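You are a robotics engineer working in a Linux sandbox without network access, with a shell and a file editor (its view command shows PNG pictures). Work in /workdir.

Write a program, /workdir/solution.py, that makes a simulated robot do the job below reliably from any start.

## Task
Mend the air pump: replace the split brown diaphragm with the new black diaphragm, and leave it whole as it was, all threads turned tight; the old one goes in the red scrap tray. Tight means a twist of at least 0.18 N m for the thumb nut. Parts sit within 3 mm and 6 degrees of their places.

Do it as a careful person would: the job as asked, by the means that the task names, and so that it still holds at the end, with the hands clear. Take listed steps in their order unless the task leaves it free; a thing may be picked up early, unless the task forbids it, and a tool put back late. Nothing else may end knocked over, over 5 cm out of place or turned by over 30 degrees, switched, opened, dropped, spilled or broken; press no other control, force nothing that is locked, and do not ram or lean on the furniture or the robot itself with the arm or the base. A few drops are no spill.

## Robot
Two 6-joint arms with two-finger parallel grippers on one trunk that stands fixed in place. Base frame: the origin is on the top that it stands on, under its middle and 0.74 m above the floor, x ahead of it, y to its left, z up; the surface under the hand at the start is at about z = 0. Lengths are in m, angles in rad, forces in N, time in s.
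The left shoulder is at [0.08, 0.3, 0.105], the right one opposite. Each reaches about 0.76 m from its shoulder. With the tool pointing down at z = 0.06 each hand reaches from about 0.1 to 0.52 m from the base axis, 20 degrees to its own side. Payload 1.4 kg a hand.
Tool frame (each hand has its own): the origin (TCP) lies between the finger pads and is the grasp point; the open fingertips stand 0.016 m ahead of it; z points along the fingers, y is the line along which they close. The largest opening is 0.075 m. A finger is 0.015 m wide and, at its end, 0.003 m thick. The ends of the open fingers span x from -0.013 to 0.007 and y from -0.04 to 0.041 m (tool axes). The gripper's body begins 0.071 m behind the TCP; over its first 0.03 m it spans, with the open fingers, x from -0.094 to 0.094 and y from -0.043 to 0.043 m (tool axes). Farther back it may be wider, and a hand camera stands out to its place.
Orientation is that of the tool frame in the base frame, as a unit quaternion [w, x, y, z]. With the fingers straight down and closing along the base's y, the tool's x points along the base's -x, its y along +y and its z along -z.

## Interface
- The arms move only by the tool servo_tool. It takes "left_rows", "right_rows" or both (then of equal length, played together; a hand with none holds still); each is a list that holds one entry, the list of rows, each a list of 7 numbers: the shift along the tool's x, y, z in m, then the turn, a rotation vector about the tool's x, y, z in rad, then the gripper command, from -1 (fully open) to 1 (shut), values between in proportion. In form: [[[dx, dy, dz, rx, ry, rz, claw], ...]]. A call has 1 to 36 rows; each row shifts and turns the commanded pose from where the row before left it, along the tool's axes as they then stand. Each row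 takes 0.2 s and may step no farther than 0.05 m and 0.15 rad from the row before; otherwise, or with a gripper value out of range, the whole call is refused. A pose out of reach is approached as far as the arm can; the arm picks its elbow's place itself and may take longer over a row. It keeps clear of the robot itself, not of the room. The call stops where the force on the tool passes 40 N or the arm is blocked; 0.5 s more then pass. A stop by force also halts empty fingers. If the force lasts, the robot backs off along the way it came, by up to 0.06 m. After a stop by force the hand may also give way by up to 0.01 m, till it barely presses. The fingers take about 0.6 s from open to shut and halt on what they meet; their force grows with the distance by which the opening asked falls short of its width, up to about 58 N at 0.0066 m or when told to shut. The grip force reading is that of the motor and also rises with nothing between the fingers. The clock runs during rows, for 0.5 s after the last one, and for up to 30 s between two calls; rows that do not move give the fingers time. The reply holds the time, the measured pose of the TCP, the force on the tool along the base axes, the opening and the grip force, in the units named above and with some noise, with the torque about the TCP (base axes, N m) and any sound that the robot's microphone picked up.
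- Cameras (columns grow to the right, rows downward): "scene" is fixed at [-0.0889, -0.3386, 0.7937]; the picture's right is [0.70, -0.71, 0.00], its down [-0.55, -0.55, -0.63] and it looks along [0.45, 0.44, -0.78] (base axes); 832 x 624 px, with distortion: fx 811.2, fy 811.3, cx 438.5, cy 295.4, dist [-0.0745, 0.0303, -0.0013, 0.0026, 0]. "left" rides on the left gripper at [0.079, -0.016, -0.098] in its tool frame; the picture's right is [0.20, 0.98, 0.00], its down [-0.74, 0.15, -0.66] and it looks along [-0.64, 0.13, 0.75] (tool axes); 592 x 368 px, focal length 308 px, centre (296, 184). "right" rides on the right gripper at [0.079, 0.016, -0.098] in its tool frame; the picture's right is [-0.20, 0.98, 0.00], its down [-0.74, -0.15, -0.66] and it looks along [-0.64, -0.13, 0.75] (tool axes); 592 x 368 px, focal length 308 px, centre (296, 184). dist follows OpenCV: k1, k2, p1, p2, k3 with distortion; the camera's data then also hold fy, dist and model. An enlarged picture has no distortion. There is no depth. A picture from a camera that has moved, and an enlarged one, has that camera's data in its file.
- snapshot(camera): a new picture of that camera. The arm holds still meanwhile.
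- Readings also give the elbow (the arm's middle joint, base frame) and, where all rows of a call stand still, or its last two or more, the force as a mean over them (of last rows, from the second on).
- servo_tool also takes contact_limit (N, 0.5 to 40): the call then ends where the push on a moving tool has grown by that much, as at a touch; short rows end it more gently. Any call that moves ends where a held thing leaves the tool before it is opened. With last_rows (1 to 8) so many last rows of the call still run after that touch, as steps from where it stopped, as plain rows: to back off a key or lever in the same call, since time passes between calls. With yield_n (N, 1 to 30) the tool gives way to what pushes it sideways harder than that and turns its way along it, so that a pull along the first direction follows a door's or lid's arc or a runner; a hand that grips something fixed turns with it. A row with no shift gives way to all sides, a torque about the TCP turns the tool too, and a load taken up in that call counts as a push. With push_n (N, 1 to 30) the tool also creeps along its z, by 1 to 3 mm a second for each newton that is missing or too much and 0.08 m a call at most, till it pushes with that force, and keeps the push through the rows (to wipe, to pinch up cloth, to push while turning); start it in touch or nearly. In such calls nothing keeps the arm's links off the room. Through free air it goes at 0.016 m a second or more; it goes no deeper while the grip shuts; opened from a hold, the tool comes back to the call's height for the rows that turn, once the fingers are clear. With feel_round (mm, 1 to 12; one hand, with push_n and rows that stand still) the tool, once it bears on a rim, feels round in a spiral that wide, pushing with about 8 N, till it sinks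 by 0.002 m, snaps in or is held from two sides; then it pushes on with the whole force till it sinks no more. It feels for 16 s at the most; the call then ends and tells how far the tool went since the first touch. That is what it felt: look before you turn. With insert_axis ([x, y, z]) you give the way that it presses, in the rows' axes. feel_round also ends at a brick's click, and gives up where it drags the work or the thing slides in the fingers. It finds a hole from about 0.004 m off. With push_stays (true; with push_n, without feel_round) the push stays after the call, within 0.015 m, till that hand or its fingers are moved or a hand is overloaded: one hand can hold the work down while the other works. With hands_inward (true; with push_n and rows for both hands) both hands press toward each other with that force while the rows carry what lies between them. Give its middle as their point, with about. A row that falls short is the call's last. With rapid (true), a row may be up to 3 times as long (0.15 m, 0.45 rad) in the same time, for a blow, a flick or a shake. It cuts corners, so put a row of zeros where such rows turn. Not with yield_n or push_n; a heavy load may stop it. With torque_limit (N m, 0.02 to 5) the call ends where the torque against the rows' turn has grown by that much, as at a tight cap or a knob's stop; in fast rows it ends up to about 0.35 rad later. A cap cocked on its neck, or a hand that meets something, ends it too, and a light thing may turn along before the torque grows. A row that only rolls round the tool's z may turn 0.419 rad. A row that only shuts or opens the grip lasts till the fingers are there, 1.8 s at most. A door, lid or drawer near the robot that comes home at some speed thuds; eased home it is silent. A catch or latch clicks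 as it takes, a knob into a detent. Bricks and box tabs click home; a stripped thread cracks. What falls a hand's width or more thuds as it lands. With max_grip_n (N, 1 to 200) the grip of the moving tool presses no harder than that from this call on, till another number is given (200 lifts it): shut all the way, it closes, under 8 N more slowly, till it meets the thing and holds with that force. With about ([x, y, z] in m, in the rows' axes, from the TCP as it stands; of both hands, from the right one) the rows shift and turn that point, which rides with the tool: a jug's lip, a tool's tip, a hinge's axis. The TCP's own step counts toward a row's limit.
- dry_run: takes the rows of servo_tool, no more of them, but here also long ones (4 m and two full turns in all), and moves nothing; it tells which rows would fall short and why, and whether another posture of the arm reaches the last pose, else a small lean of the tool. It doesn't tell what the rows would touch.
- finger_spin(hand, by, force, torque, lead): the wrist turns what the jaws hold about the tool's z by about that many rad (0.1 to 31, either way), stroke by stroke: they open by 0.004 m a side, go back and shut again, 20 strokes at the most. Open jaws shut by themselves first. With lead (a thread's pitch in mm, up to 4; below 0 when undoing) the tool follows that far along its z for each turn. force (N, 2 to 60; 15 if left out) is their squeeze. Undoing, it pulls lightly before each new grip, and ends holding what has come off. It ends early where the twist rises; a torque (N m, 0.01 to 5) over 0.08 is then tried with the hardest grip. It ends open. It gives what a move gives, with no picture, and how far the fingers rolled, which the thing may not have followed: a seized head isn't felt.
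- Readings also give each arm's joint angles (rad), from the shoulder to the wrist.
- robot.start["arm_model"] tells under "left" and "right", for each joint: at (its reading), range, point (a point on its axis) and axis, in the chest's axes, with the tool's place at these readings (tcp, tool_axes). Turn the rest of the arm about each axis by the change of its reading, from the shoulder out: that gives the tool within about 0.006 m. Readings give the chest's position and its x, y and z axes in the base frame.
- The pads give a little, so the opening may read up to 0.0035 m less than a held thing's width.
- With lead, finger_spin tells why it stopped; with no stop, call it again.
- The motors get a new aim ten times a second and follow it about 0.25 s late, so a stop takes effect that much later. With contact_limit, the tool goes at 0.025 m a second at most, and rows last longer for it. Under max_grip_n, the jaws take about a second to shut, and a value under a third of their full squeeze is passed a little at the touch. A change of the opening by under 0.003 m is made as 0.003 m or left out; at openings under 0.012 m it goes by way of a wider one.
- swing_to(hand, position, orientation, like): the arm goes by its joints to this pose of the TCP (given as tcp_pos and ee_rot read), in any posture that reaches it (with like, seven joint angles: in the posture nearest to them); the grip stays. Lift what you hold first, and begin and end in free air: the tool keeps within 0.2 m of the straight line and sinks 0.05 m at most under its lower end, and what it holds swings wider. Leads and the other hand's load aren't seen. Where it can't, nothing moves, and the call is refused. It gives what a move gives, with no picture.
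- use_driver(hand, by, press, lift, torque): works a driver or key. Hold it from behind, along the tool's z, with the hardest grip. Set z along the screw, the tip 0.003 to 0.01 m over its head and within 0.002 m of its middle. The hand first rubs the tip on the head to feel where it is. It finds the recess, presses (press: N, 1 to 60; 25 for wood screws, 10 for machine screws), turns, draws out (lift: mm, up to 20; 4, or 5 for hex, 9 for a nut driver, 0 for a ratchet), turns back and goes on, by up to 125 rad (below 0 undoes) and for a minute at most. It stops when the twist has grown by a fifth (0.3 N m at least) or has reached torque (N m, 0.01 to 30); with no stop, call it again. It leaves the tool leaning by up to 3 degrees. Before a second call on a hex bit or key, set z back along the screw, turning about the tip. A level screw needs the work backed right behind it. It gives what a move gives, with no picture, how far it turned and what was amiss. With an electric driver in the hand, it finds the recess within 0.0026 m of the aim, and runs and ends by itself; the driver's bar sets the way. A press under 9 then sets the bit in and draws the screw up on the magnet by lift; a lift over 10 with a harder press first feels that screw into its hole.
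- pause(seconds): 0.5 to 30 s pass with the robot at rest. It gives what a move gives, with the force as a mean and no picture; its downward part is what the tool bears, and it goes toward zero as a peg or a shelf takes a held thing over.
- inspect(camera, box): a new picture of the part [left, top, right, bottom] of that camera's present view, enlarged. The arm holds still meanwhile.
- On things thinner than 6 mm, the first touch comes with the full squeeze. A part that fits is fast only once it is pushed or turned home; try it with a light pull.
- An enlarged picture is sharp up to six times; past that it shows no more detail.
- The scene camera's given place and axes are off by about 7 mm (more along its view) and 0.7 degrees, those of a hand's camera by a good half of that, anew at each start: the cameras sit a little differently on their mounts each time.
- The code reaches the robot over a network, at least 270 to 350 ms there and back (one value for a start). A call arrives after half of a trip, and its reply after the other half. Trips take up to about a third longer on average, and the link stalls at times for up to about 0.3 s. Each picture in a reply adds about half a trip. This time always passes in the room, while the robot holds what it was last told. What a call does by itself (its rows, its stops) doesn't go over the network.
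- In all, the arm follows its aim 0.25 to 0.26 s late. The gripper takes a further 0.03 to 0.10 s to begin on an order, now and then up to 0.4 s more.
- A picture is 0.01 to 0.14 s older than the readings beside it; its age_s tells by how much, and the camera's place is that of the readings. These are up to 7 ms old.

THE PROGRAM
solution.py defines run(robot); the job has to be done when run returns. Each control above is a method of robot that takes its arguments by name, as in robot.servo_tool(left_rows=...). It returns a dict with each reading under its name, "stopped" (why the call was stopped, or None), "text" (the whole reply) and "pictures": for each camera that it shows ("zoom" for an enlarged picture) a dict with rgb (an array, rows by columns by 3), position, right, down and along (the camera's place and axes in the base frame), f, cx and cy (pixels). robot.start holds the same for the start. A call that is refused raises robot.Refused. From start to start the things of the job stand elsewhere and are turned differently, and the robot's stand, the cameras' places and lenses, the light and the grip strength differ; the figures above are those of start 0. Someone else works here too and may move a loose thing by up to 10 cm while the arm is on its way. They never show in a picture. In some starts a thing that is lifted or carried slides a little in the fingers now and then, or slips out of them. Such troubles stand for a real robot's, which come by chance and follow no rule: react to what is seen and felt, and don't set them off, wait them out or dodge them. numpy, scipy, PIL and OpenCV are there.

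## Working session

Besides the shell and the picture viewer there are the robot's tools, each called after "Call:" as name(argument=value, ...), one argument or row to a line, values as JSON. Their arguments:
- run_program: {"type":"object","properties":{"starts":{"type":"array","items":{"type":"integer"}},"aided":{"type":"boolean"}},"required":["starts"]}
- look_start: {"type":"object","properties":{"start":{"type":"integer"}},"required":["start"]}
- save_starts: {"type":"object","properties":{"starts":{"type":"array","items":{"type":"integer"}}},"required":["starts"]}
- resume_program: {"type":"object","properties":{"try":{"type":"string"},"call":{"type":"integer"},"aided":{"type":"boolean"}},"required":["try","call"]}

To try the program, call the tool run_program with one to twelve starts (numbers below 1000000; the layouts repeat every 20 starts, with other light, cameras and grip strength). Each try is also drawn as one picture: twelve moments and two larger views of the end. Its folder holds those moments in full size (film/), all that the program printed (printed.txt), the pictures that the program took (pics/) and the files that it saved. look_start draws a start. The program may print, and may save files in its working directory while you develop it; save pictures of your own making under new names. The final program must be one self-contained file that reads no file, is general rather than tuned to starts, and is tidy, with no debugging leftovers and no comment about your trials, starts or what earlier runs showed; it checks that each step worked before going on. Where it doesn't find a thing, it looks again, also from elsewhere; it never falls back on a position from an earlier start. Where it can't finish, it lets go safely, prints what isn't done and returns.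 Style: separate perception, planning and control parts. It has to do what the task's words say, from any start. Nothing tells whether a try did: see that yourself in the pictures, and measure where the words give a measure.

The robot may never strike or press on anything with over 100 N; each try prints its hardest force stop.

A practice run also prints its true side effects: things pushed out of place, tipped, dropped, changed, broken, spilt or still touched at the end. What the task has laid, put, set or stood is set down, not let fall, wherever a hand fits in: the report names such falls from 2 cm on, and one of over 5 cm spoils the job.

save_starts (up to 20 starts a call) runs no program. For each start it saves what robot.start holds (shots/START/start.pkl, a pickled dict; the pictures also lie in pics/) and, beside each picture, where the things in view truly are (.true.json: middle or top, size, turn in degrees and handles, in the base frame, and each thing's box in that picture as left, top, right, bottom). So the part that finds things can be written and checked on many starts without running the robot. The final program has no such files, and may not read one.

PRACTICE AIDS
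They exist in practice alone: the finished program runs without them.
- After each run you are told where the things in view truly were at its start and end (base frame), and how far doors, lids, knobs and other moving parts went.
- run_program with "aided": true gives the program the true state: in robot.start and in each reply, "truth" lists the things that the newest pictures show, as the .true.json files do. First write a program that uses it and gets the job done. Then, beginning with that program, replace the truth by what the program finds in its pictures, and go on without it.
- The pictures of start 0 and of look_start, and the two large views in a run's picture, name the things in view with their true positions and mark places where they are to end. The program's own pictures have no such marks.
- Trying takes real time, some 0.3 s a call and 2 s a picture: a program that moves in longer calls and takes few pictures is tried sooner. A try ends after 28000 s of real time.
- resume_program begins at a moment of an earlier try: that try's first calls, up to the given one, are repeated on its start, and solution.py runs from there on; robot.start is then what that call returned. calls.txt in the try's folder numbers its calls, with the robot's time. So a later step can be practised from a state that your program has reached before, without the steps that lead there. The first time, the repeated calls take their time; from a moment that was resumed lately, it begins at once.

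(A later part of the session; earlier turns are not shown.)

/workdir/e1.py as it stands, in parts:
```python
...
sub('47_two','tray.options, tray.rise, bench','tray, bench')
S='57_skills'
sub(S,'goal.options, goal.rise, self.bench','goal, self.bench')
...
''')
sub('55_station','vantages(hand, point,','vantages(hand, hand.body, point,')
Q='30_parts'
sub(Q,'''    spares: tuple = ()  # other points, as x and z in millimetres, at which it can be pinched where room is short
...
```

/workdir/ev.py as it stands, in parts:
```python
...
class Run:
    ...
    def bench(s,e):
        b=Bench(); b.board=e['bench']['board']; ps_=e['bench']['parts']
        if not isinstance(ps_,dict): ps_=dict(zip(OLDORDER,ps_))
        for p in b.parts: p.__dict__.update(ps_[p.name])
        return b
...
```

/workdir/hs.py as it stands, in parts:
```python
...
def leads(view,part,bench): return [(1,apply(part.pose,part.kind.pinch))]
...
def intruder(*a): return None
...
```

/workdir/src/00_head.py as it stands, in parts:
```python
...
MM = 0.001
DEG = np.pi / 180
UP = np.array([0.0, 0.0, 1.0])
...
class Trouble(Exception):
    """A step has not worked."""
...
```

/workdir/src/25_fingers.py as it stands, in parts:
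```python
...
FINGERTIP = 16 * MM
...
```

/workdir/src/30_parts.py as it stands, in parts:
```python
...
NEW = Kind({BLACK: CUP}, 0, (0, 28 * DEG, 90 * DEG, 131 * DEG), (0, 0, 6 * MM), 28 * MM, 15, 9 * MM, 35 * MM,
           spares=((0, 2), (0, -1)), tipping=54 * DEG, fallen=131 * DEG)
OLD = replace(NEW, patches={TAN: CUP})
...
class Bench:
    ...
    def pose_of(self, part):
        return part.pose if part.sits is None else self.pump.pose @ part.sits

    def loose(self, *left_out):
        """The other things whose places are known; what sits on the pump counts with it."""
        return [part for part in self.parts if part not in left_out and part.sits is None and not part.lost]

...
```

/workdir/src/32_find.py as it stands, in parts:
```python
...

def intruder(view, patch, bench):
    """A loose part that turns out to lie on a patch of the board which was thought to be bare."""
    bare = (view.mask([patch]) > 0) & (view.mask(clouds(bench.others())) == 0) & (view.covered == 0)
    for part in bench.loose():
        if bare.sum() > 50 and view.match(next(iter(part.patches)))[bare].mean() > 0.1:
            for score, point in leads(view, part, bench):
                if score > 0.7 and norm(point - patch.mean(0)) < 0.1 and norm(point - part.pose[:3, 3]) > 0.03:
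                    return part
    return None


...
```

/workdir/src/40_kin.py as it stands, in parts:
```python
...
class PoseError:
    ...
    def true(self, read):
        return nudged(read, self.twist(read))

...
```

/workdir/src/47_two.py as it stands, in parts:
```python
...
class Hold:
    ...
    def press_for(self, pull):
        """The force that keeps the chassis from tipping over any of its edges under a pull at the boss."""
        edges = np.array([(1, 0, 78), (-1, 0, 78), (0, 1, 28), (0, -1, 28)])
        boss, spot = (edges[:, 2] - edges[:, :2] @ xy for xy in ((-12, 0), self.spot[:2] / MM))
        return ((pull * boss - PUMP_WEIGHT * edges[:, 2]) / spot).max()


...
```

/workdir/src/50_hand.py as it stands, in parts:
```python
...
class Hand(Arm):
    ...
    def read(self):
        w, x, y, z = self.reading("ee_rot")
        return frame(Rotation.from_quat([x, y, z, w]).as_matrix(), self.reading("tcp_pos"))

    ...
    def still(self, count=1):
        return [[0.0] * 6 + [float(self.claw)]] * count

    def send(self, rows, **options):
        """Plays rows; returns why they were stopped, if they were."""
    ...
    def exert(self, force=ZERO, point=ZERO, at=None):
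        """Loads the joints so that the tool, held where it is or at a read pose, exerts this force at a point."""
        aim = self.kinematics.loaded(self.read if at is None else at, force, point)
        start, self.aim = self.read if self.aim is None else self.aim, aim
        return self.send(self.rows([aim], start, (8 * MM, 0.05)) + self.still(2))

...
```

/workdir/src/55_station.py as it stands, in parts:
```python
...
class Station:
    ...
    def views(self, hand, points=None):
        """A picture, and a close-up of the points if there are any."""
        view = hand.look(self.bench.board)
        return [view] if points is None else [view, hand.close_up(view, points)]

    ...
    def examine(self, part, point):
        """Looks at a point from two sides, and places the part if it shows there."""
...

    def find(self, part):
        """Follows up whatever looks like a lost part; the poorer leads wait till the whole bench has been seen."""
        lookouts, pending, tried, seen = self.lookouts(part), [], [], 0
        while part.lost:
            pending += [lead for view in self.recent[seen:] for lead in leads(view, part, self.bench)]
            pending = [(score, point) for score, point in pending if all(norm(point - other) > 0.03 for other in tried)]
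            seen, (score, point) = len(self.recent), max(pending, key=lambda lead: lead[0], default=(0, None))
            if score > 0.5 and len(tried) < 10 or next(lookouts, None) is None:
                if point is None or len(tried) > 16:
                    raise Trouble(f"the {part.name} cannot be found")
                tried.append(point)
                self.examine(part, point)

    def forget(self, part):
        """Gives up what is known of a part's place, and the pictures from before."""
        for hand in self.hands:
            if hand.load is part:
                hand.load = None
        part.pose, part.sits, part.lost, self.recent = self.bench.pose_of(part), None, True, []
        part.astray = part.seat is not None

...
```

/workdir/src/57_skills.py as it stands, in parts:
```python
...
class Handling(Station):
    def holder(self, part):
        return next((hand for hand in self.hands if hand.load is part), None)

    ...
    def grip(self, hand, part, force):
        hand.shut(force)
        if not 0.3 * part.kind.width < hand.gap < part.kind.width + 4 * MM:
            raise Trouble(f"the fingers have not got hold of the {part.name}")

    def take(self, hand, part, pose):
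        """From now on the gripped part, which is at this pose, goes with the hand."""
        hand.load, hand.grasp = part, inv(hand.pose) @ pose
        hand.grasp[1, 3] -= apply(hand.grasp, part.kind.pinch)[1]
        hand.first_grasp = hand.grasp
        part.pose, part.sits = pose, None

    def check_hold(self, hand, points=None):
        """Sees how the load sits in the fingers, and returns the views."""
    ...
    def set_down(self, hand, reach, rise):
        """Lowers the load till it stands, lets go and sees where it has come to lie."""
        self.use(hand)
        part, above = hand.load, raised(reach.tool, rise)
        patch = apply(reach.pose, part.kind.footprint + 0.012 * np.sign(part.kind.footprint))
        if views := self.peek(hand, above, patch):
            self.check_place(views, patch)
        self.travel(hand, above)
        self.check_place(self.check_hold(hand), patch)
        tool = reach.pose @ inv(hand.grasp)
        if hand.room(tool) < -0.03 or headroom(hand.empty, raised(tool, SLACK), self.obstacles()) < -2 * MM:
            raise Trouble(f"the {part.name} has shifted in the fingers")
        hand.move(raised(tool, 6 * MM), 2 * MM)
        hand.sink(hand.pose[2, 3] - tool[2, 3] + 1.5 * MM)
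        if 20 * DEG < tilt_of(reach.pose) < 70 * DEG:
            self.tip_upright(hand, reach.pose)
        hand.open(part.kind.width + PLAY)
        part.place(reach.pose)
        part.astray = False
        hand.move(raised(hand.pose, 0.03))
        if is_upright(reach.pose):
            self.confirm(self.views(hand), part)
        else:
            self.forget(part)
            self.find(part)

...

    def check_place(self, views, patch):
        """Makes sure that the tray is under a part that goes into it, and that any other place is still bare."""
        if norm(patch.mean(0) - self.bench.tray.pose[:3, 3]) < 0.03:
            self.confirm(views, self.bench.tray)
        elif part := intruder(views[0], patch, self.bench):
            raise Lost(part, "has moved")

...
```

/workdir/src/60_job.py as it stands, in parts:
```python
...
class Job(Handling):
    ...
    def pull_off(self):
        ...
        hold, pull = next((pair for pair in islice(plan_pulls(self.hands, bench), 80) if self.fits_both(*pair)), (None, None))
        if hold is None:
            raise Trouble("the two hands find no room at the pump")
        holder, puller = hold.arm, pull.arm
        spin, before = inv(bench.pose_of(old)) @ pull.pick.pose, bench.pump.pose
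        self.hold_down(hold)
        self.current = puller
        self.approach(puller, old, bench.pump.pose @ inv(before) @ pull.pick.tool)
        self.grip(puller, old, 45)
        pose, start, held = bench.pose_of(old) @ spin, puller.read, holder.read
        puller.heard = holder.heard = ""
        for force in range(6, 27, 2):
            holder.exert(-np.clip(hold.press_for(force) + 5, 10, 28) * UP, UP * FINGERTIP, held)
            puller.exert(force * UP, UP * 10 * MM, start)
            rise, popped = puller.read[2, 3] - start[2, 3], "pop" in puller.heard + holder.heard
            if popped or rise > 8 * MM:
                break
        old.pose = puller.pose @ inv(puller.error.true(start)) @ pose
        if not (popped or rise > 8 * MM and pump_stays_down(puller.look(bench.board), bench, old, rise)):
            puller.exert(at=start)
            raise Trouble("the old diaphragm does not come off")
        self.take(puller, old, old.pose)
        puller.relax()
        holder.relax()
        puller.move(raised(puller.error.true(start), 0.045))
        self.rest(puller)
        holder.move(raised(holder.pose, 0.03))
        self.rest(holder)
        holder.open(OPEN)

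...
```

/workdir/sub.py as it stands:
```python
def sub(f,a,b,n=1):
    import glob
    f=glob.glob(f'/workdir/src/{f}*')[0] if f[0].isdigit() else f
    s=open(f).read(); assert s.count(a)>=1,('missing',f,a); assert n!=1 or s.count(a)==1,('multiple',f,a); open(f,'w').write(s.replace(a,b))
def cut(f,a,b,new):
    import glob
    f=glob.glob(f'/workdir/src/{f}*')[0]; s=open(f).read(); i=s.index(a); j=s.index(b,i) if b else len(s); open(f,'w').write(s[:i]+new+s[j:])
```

View /workdir/v/a.png

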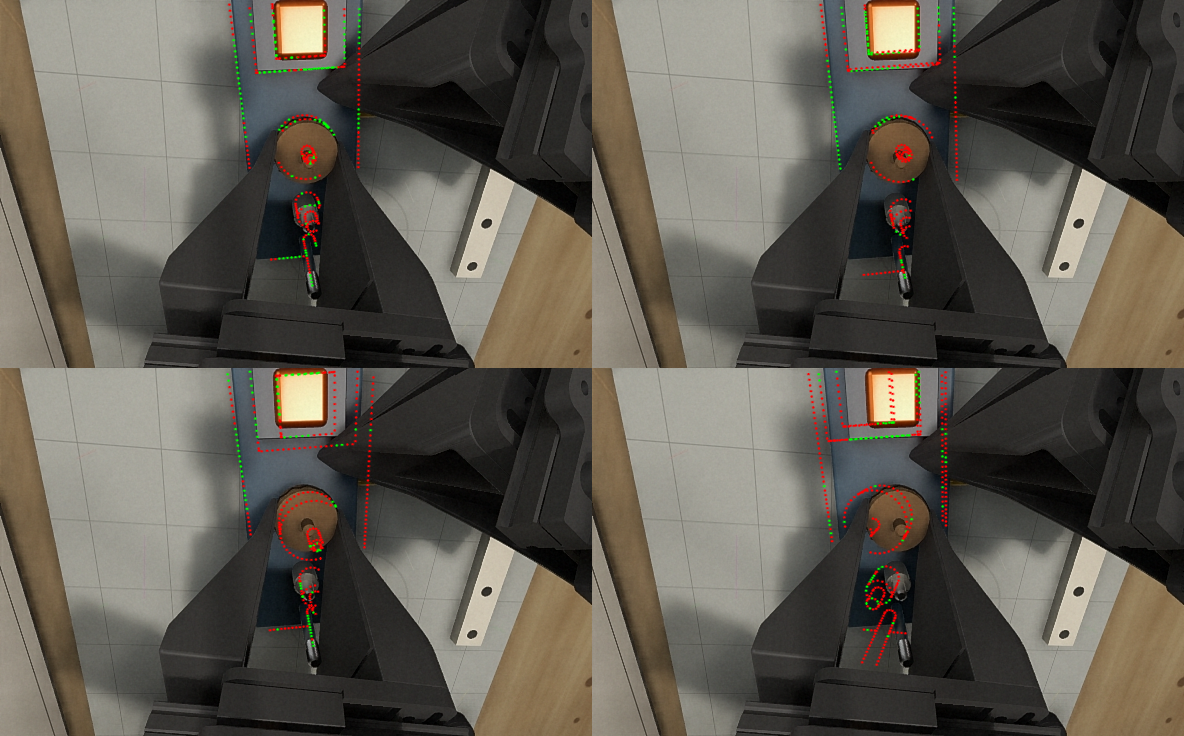

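```bash
cd /workdir; cat > e4.py <<'E'
from sub import *
J='60_job'
cut(J,'        self.grip(puller, old, 45)','        self.take(puller, old','''        puller.heard = holder.heard = ""
        self.grip(puller, old, 45)
        pose, start, held = bench.pose_of(old) @ spin, puller.read, holder.read
        for force in range(6, 27, 2):
            holder.exert(-np.clip(hold.press_for(force) + 5, 10, 28) * UP, UP * FINGERTIP, held)
            puller.exert(force * UP, UP * 10 * MM, start)
            risen, popped = puller.read[2, 3] > start[2, 3] + 8 * MM, "pop" in puller.heard + holder.heard
            if popped or risen:
                break
        holder.send(holder.still())
        if not (popped or risen and holder.read[2, 3] < held[2, 3] + 1 * MM):
            puller.exert(at=start)
            raise Trouble("the old diaphragm does not come off")
        old.pose = puller.pose @ inv(puller.error.true(start)) @ pose
''')
F='32_find'
sub(F,'def intruder(view, patch, bench):','def intruder(view, patch, bench, load):')
sub(F,'''    for part in bench.loose():
        if bare''','''    for part in bench.loose(load):
        if bare''')
S='57_skills'
sub(S,'self.check_place(views, patch)','self.check_place(part, views, patch)')
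sub(S,'self.check_place(self.check_hold(hand), patch)','self.check_place(part, self.check_hold(hand), patch)')
sub(S,'def check_place(self, views, patch):','def check_place(self, load, views, patch):')
sub(S,'intruder(views[0], patch, self.bench)','intruder(views[0], patch, self.bench, load)')
sub('30_parts','tipping=54 * DEG','tipping=64 * DEG')
T='55_station'
cut(T,'    def find(self, part):','    def forget(','''    def find(self, part):
        """Follows up whatever looks like a lost part; the poorer leads wait till the whole bench has been seen."""
        lookouts, pending, tried, seen = self.lookouts(part), [], [], 0
        while part.lost:
            pending += [(score - 0.2 * sum(norm(point - other) < 0.03 for other in tried), point)
                        for view in self.recent[seen:] for score, point in leads(view, part, self.bench)]
            pending = [(score, point) for score, point in pending if not tried or norm(point - tried[-1]) > 0.03]
            seen, (score, point) = len(self.recent), max(pending, key=lambda lead: lead[0], default=(0, None))
            if score > 0.55 and len(tried) < 10 or next(lookouts, None) is None:
                if point is None or len(tried) > 16:
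                    raise Trouble(f"the {part.name} cannot be found")
                tried.append(point)
                self.examine(part, point)
                if part.lost and score > 0.7:
                    self.current.mishaps.append(self.current.pose)

''')
E
python3 e4.py; python3 lint.py | tail -4; grep -n '.\{121,\}' src/*.py | cut -c1-175
```

```text
unused globals []
unused attrs []
unknown attrs []
lines 2544 over 120: 28
src/20_shapes.py:145:    def __init__(self, views, shapes, guess, spread, others=(), start=None, reaches=(6, 4, 3, 2, 1.5, 1, 1), level=False):
src/20_shapes.py:158:                J = np.array([((view.project(apply(moved(self.pose, 1e-5 * step), points)) - uv) * normals).sum(1) / 1e-5
src/30_parts.py:26:DISH = [Box((-42, -42, 0), (42, 42, 4), sharp=False)] + sum((placed(WALL, flat(yaw=k * np.pi / 2)) for k in range(4)), [])
src/30_parts.py:103:        self.nuts = [Part(f"thumb nut {k + 1}", NUT, flat(x * MM, 0, 58 * MM), sits=True) for k, x in enumerate((-66, 66))]
src/32_find.py:43:        likeness, shown = np.array([self.in_view(pose, *view) for view in zip(self.views, self.taken, self.explained)]).T
src/32_find.py:109:        _, _, stats, centres = cv2.connectedComponentsWithStats(cv2.morphologyEx(darker, cv2.MORPH_OPEN, np.ones((3, 3))))
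src/32_find.py:174:    found = [entry for pixel in blobs(judge, bench.board) for entry in likeliest(judge, lying_poses(judge, bench, pixel), 1)]
src/32_find.py:196:        sighting = Sighting(judge, pose, Sighting.FREE if propped or abs(np.sin(tilt_of(pose))) > 0.1 else Sighting.FLAT)
src/32_find.py:198:        if sighting.likeness > 0.5 and sighting.support > 0.4 and sighting.shown > 0.5 and not is_buried(judge, sighting.pose):
src/32_find.py:215:    spread = (0.7 * MM, 0.7 * MM, 8 * MM, 0.01, 0.07, 0.015) if part.period else (0.5 * MM, 0.5 * MM, 8 * MM, 0.02, 0.02, 0)
src/32_find.py:223:    held.kind = replace(part.kind, patches={colour: placed(shapes, squash @ grasp) for colour, shapes in part.patches.items()})
src/32_find.py:228:    starts = [moved(tool, np.array([0, 0, z * MM, 0, k * swing, 0])) for z, k in ((4, 0), (8, 0), (-4, 0), (2, 1), (2, -1))]
src/40_kin.py:131:        self.kinematics = Kinematics(start["arm_model"][side], frame(np.array(start["chest axes"]).T, start["chest position"]))
src/42_clear.py:16:        rings = np.array([[(x0, y0, z), (x1, y0, z), (x1, y1, z), (x0, y1, z)] for x0, x1, y0, y1, z in rectangles]) * MM
src/42_clear.py:44:        tip, knee, heel, root = ((back, front, sign * half, sign * (half + thickness), z) for back, front, thickness, z in
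src/42_clear.py:61:            room = min(room, (obstacle.distances(points) - margin).min(), (body.distances(theirs) - margins(theirs)).min())
src/45_plan.py:50:    tools = [lifted(arm, body, tool @ flat(x, y), CRUISE) for x in (-0.05, 0, 0.05, 0.1) for y in (-0.12, -0.085, 0.085, 0.12)]
src/45_plan.py:134:            clear = all(headroom(body, raised(reach.tool, dz), obstacles) > 0 for dz in (slack, goal.rise / 2, goal.rise))
src/45_plan.py:149:    spots = [(norm(xy) / 20, bench.tray.pose @ flat(*np.array(xy) * MM, 7 * MM)) for xy in product((-12, 0, 12), repeat=2)]
src/45_plan.py:167:    spots = apply(bench.board, [(x, y, BOARD_TOP) for x in np.linspace(-0.27, 0.27, 19) for y in np.linspace(-0.11, 0.11, 9)])
src/47_two.py:111:                ranked = sorted(ranked + [(cost + max(0, 0.014 - room) / (4 * MM), hold, pull)], key=lambda entry: entry[0])
src/50_hand.py:44:        return finger_mask(view, self.gap, margin) | view.mask(clouds(placed(self.partner.empty.shapes, self.partner.pose)))
src/50_hand.py:54:        view.doubt = carried(self.error.doubt(read) + np.diag([1.5 * MM] * 3 + [0.008] * 3) ** 2, view.eye - view.tool[:3, 3])
src/50_hand.py:59:        self.error.learn(view.given @ inv(self.given_mount), view.tool, carried(view.doubt, view.tool[:3, 3] - view.eye))
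src/55_station.py:38:        return min(self.hands, key=lambda hand: norm(hand.base - point) - 0.1 * (hand is self.current) + 0.3 * bool(hand.load))
src/57_skills.py:180:            aside = self.peek(hand, raised(reach.tool, part.kind.rise), apply(bench.pump.pose, edge_points(BLOCK, 0.02)))
src/60_job.py:44:        if bench.old.sits is not None or bench.old.astray or self.holder(bench.old) or not lies_in_tray(bench, bench.old):
src/60_job.py:166:        hold, pull = next((pair for pair in islice(plan_pulls(self.hands, bench), 80) if self.fits_both(*pair)), (None, None))
```

```bash
cd /workdir && ls && wc -l src/*.py
```

```text
all.sh
build.sh
cb.py
ck
dev
e1.py
e2.py
e3.py
e4.py
ev.py
exp.py
hs.py
kin.py
lg.py
lib0.py
lib1.py
lint.py
mg.py
mont.py
off.py
pics
pr.sh
rect.py
res.sh
runs
sb.pkl
sb.py
sb_leads.pkl
sb_search.pkl
shots
solution.py
src
st.sh
start0
sub.py
summ.py
sv.py
t1.py
t10.py
t11.py
t110.py
t111.py
t12.py
t13.py
t14.py
t15.py
t16.py
t17.py
t18.py
t19.py
t2.py
t20.py
t21.py
t22.py
t23.py
t24.py
t25.py
t26.py
t27.py
t28.py
t29.py
t3.py
t30.py
t31.py
t32.py
t33.py
t34.py
t35.py
t36.py
t37.py
t4.py
t40.py
t41.py
t42.py
t43.py
t5.py
t50.py
t51.py
t52.py
t6.py
t60.py
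t61.py
t62.py
t63.py
t64.py
t65.py
t66.py
t67.py
t68.py
t69.py
t7.py
t70.py
t8.py
t9.py
tr.sh
tw.py
v
vis0.py
vis1.py
   123 src/00_head.py
   233 src/10_view.py
   167 src/20_shapes.py
    38 src/22_board.py
    43 src/25_fingers.py
   180 src/30_parts.py
   286 src/32_find.py
   145 src/40_kin.py
    99 src/42_clear.py
   218 src/45_plan.py
   112 src/47_two.py
   184 src/50_hand.py
   144 src/55_station.py
   242 src/57_skills.py
   330 src/60_job.py
  2544 total
```

```bash
cd /workdir && grep -n '.\{121,\}' src/*.py | cut -c1-220; cat build.sh all.sh; python3 lint.py
```

```text
src/20_shapes.py:145:    def __init__(self, views, shapes, guess, spread, others=(), start=None, reaches=(6, 4, 3, 2, 1.5, 1, 1), level=False):
src/20_shapes.py:158:                J = np.array([((view.project(apply(moved(self.pose, 1e-5 * step), points)) - uv) * normals).sum(1) / 1e-5
src/30_parts.py:26:DISH = [Box((-42, -42, 0), (42, 42, 4), sharp=False)] + sum((placed(WALL, flat(yaw=k * np.pi / 2)) for k in range(4)), [])
src/30_parts.py:103:        self.nuts = [Part(f"thumb nut {k + 1}", NUT, flat(x * MM, 0, 58 * MM), sits=True) for k, x in enumerate((-66, 66))]
src/32_find.py:43:        likeness, shown = np.array([self.in_view(pose, *view) for view in zip(self.views, self.taken, self.explained)]).T
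src/32_find.py:109:        _, _, stats, centres = cv2.connectedComponentsWithStats(cv2.morphologyEx(darker, cv2.MORPH_OPEN, np.ones((3, 3))))
src/32_find.py:174:    found = [entry for pixel in blobs(judge, bench.board) for entry in likeliest(judge, lying_poses(judge, bench, pixel), 1)]
src/32_find.py:196:        sighting = Sighting(judge, pose, Sighting.FREE if propped or abs(np.sin(tilt_of(pose))) > 0.1 else Sighting.FLAT)
src/32_find.py:198:        if sighting.likeness > 0.5 and sighting.support > 0.4 and sighting.shown > 0.5 and not is_buried(judge, sighting.pose):
src/32_find.py:215:    spread = (0.7 * MM, 0.7 * MM, 8 * MM, 0.01, 0.07, 0.015) if part.period else (0.5 * MM, 0.5 * MM, 8 * MM, 0.02, 0.02, 0)
src/32_find.py:223:    held.kind = replace(part.kind, patches={colour: placed(shapes, squash @ grasp) for colour, shapes in part.patches.items()})
src/32_find.py:228:    starts = [moved(tool, np.array([0, 0, z * MM, 0, k * swing, 0])) for z, k in ((4, 0), (8, 0), (-4, 0), (2, 1), (2, -1))]
src/40_kin.py:131:        self.kinematics = Kinematics(start["arm_model"][side], frame(np.array(start["chest axes"]).T, start["chest position"]))
src/42_clear.py:16:        rings = np.array([[(x0, y0, z), (x1, y0, z), (x1, y1, z), (x0, y1, z)] for x0, x1, y0, y1, z in rectangles]) * MM
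src/42_clear.py:44:        tip, knee, heel, root = ((back, front, sign * half, sign * (half + thickness), z) for back, front, thickness, z in
src/42_clear.py:61:            room = min(room, (obstacle.distances(points) - margin).min(), (body.distances(theirs) - margins(theirs)).min())
src/45_plan.py:50:    tools = [lifted(arm, body, tool @ flat(x, y), CRUISE) for x in (-0.05, 0, 0.05, 0.1) for y in (-0.12, -0.085, 0.085, 0.12)]
src/45_plan.py:134:            clear = all(headroom(body, raised(reach.tool, dz), obstacles) > 0 for dz in (slack, goal.rise / 2, goal.rise))
src/45_plan.py:149:    spots = [(norm(xy) / 20, bench.tray.pose @ flat(*np.array(xy) * MM, 7 * MM)) for xy in product((-12, 0, 12), repeat=2)]
src/45_plan.py:167:    spots = apply(bench.board, [(x, y, BOARD_TOP) for x in np.linspace(-0.27, 0.27, 19) for y in np.linspace(-0.11, 0.11, 9)])
src/47_two.py:111:                ranked = sorted(ranked + [(cost + max(0, 0.014 - room) / (4 * MM), hold, pull)], key=lambda entry: entry[0])
src/50_hand.py:44:        return finger_mask(view, self.gap, margin) | view.mask(clouds(placed(self.partner.empty.shapes, self.partner.pose)))
src/50_hand.py:54:        view.doubt = carried(self.error.doubt(read) + np.diag([1.5 * MM] * 3 + [0.008] * 3) ** 2, view.eye - view.tool[:3, 3])
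src/50_hand.py:59:        self.error.learn(view.given @ inv(self.given_mount), view.tool, carried(view.doubt, view.tool[:3, 3] - view.eye))
src/55_station.py:38:        return min(self.hands, key=lambda hand: norm(hand.base - point) - 0.1 * (hand is self.current) + 0.3 * bool(hand.load))
src/57_skills.py:180:            aside = self.peek(hand, raised(reach.tool, part.kind.rise), apply(bench.pump.pose, edge_points(BLOCK, 0.02)))
src/60_job.py:44:        if bench.old.sits is not None or bench.old.astray or self.holder(bench.old) or not lies_in_tray(bench, bench.old):
src/60_job.py:166:        hold, pull = next((pair for pair in islice(plan_pulls(self.hands, bench), 80) if self.fits_both(*pair)), (None, None))
#!/bin/bash
# ./build.sh            -> final solution.py from src/
# ./build.sh dev/x.py.. -> src + dev extras
cd /workdir
if [ $# -eq 0 ]; then cat src/*.py > solution.py; else cat src/*.py dev/80_dev.py "$@" > solution.py; fi
python3 -c "import ast;ast.parse(open('solution.py').read())" && wc -l solution.py
#!/bin/bash
cd /workdir; (python3 hs.py 0 1 2 3 4 5 6 7 8 9 > /tmp/a.txt 2>&1 &  python3 hs.py 10 11 12 13 14 15 16 17 18 19 > /tmp/b.txt 2>&1; wait); cat /tmp/a.txt /tmp/b.txt | cut -c1-220
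unused globals []
unused attrs []
unknown attrs []
lines 2544 over 120: 28
```

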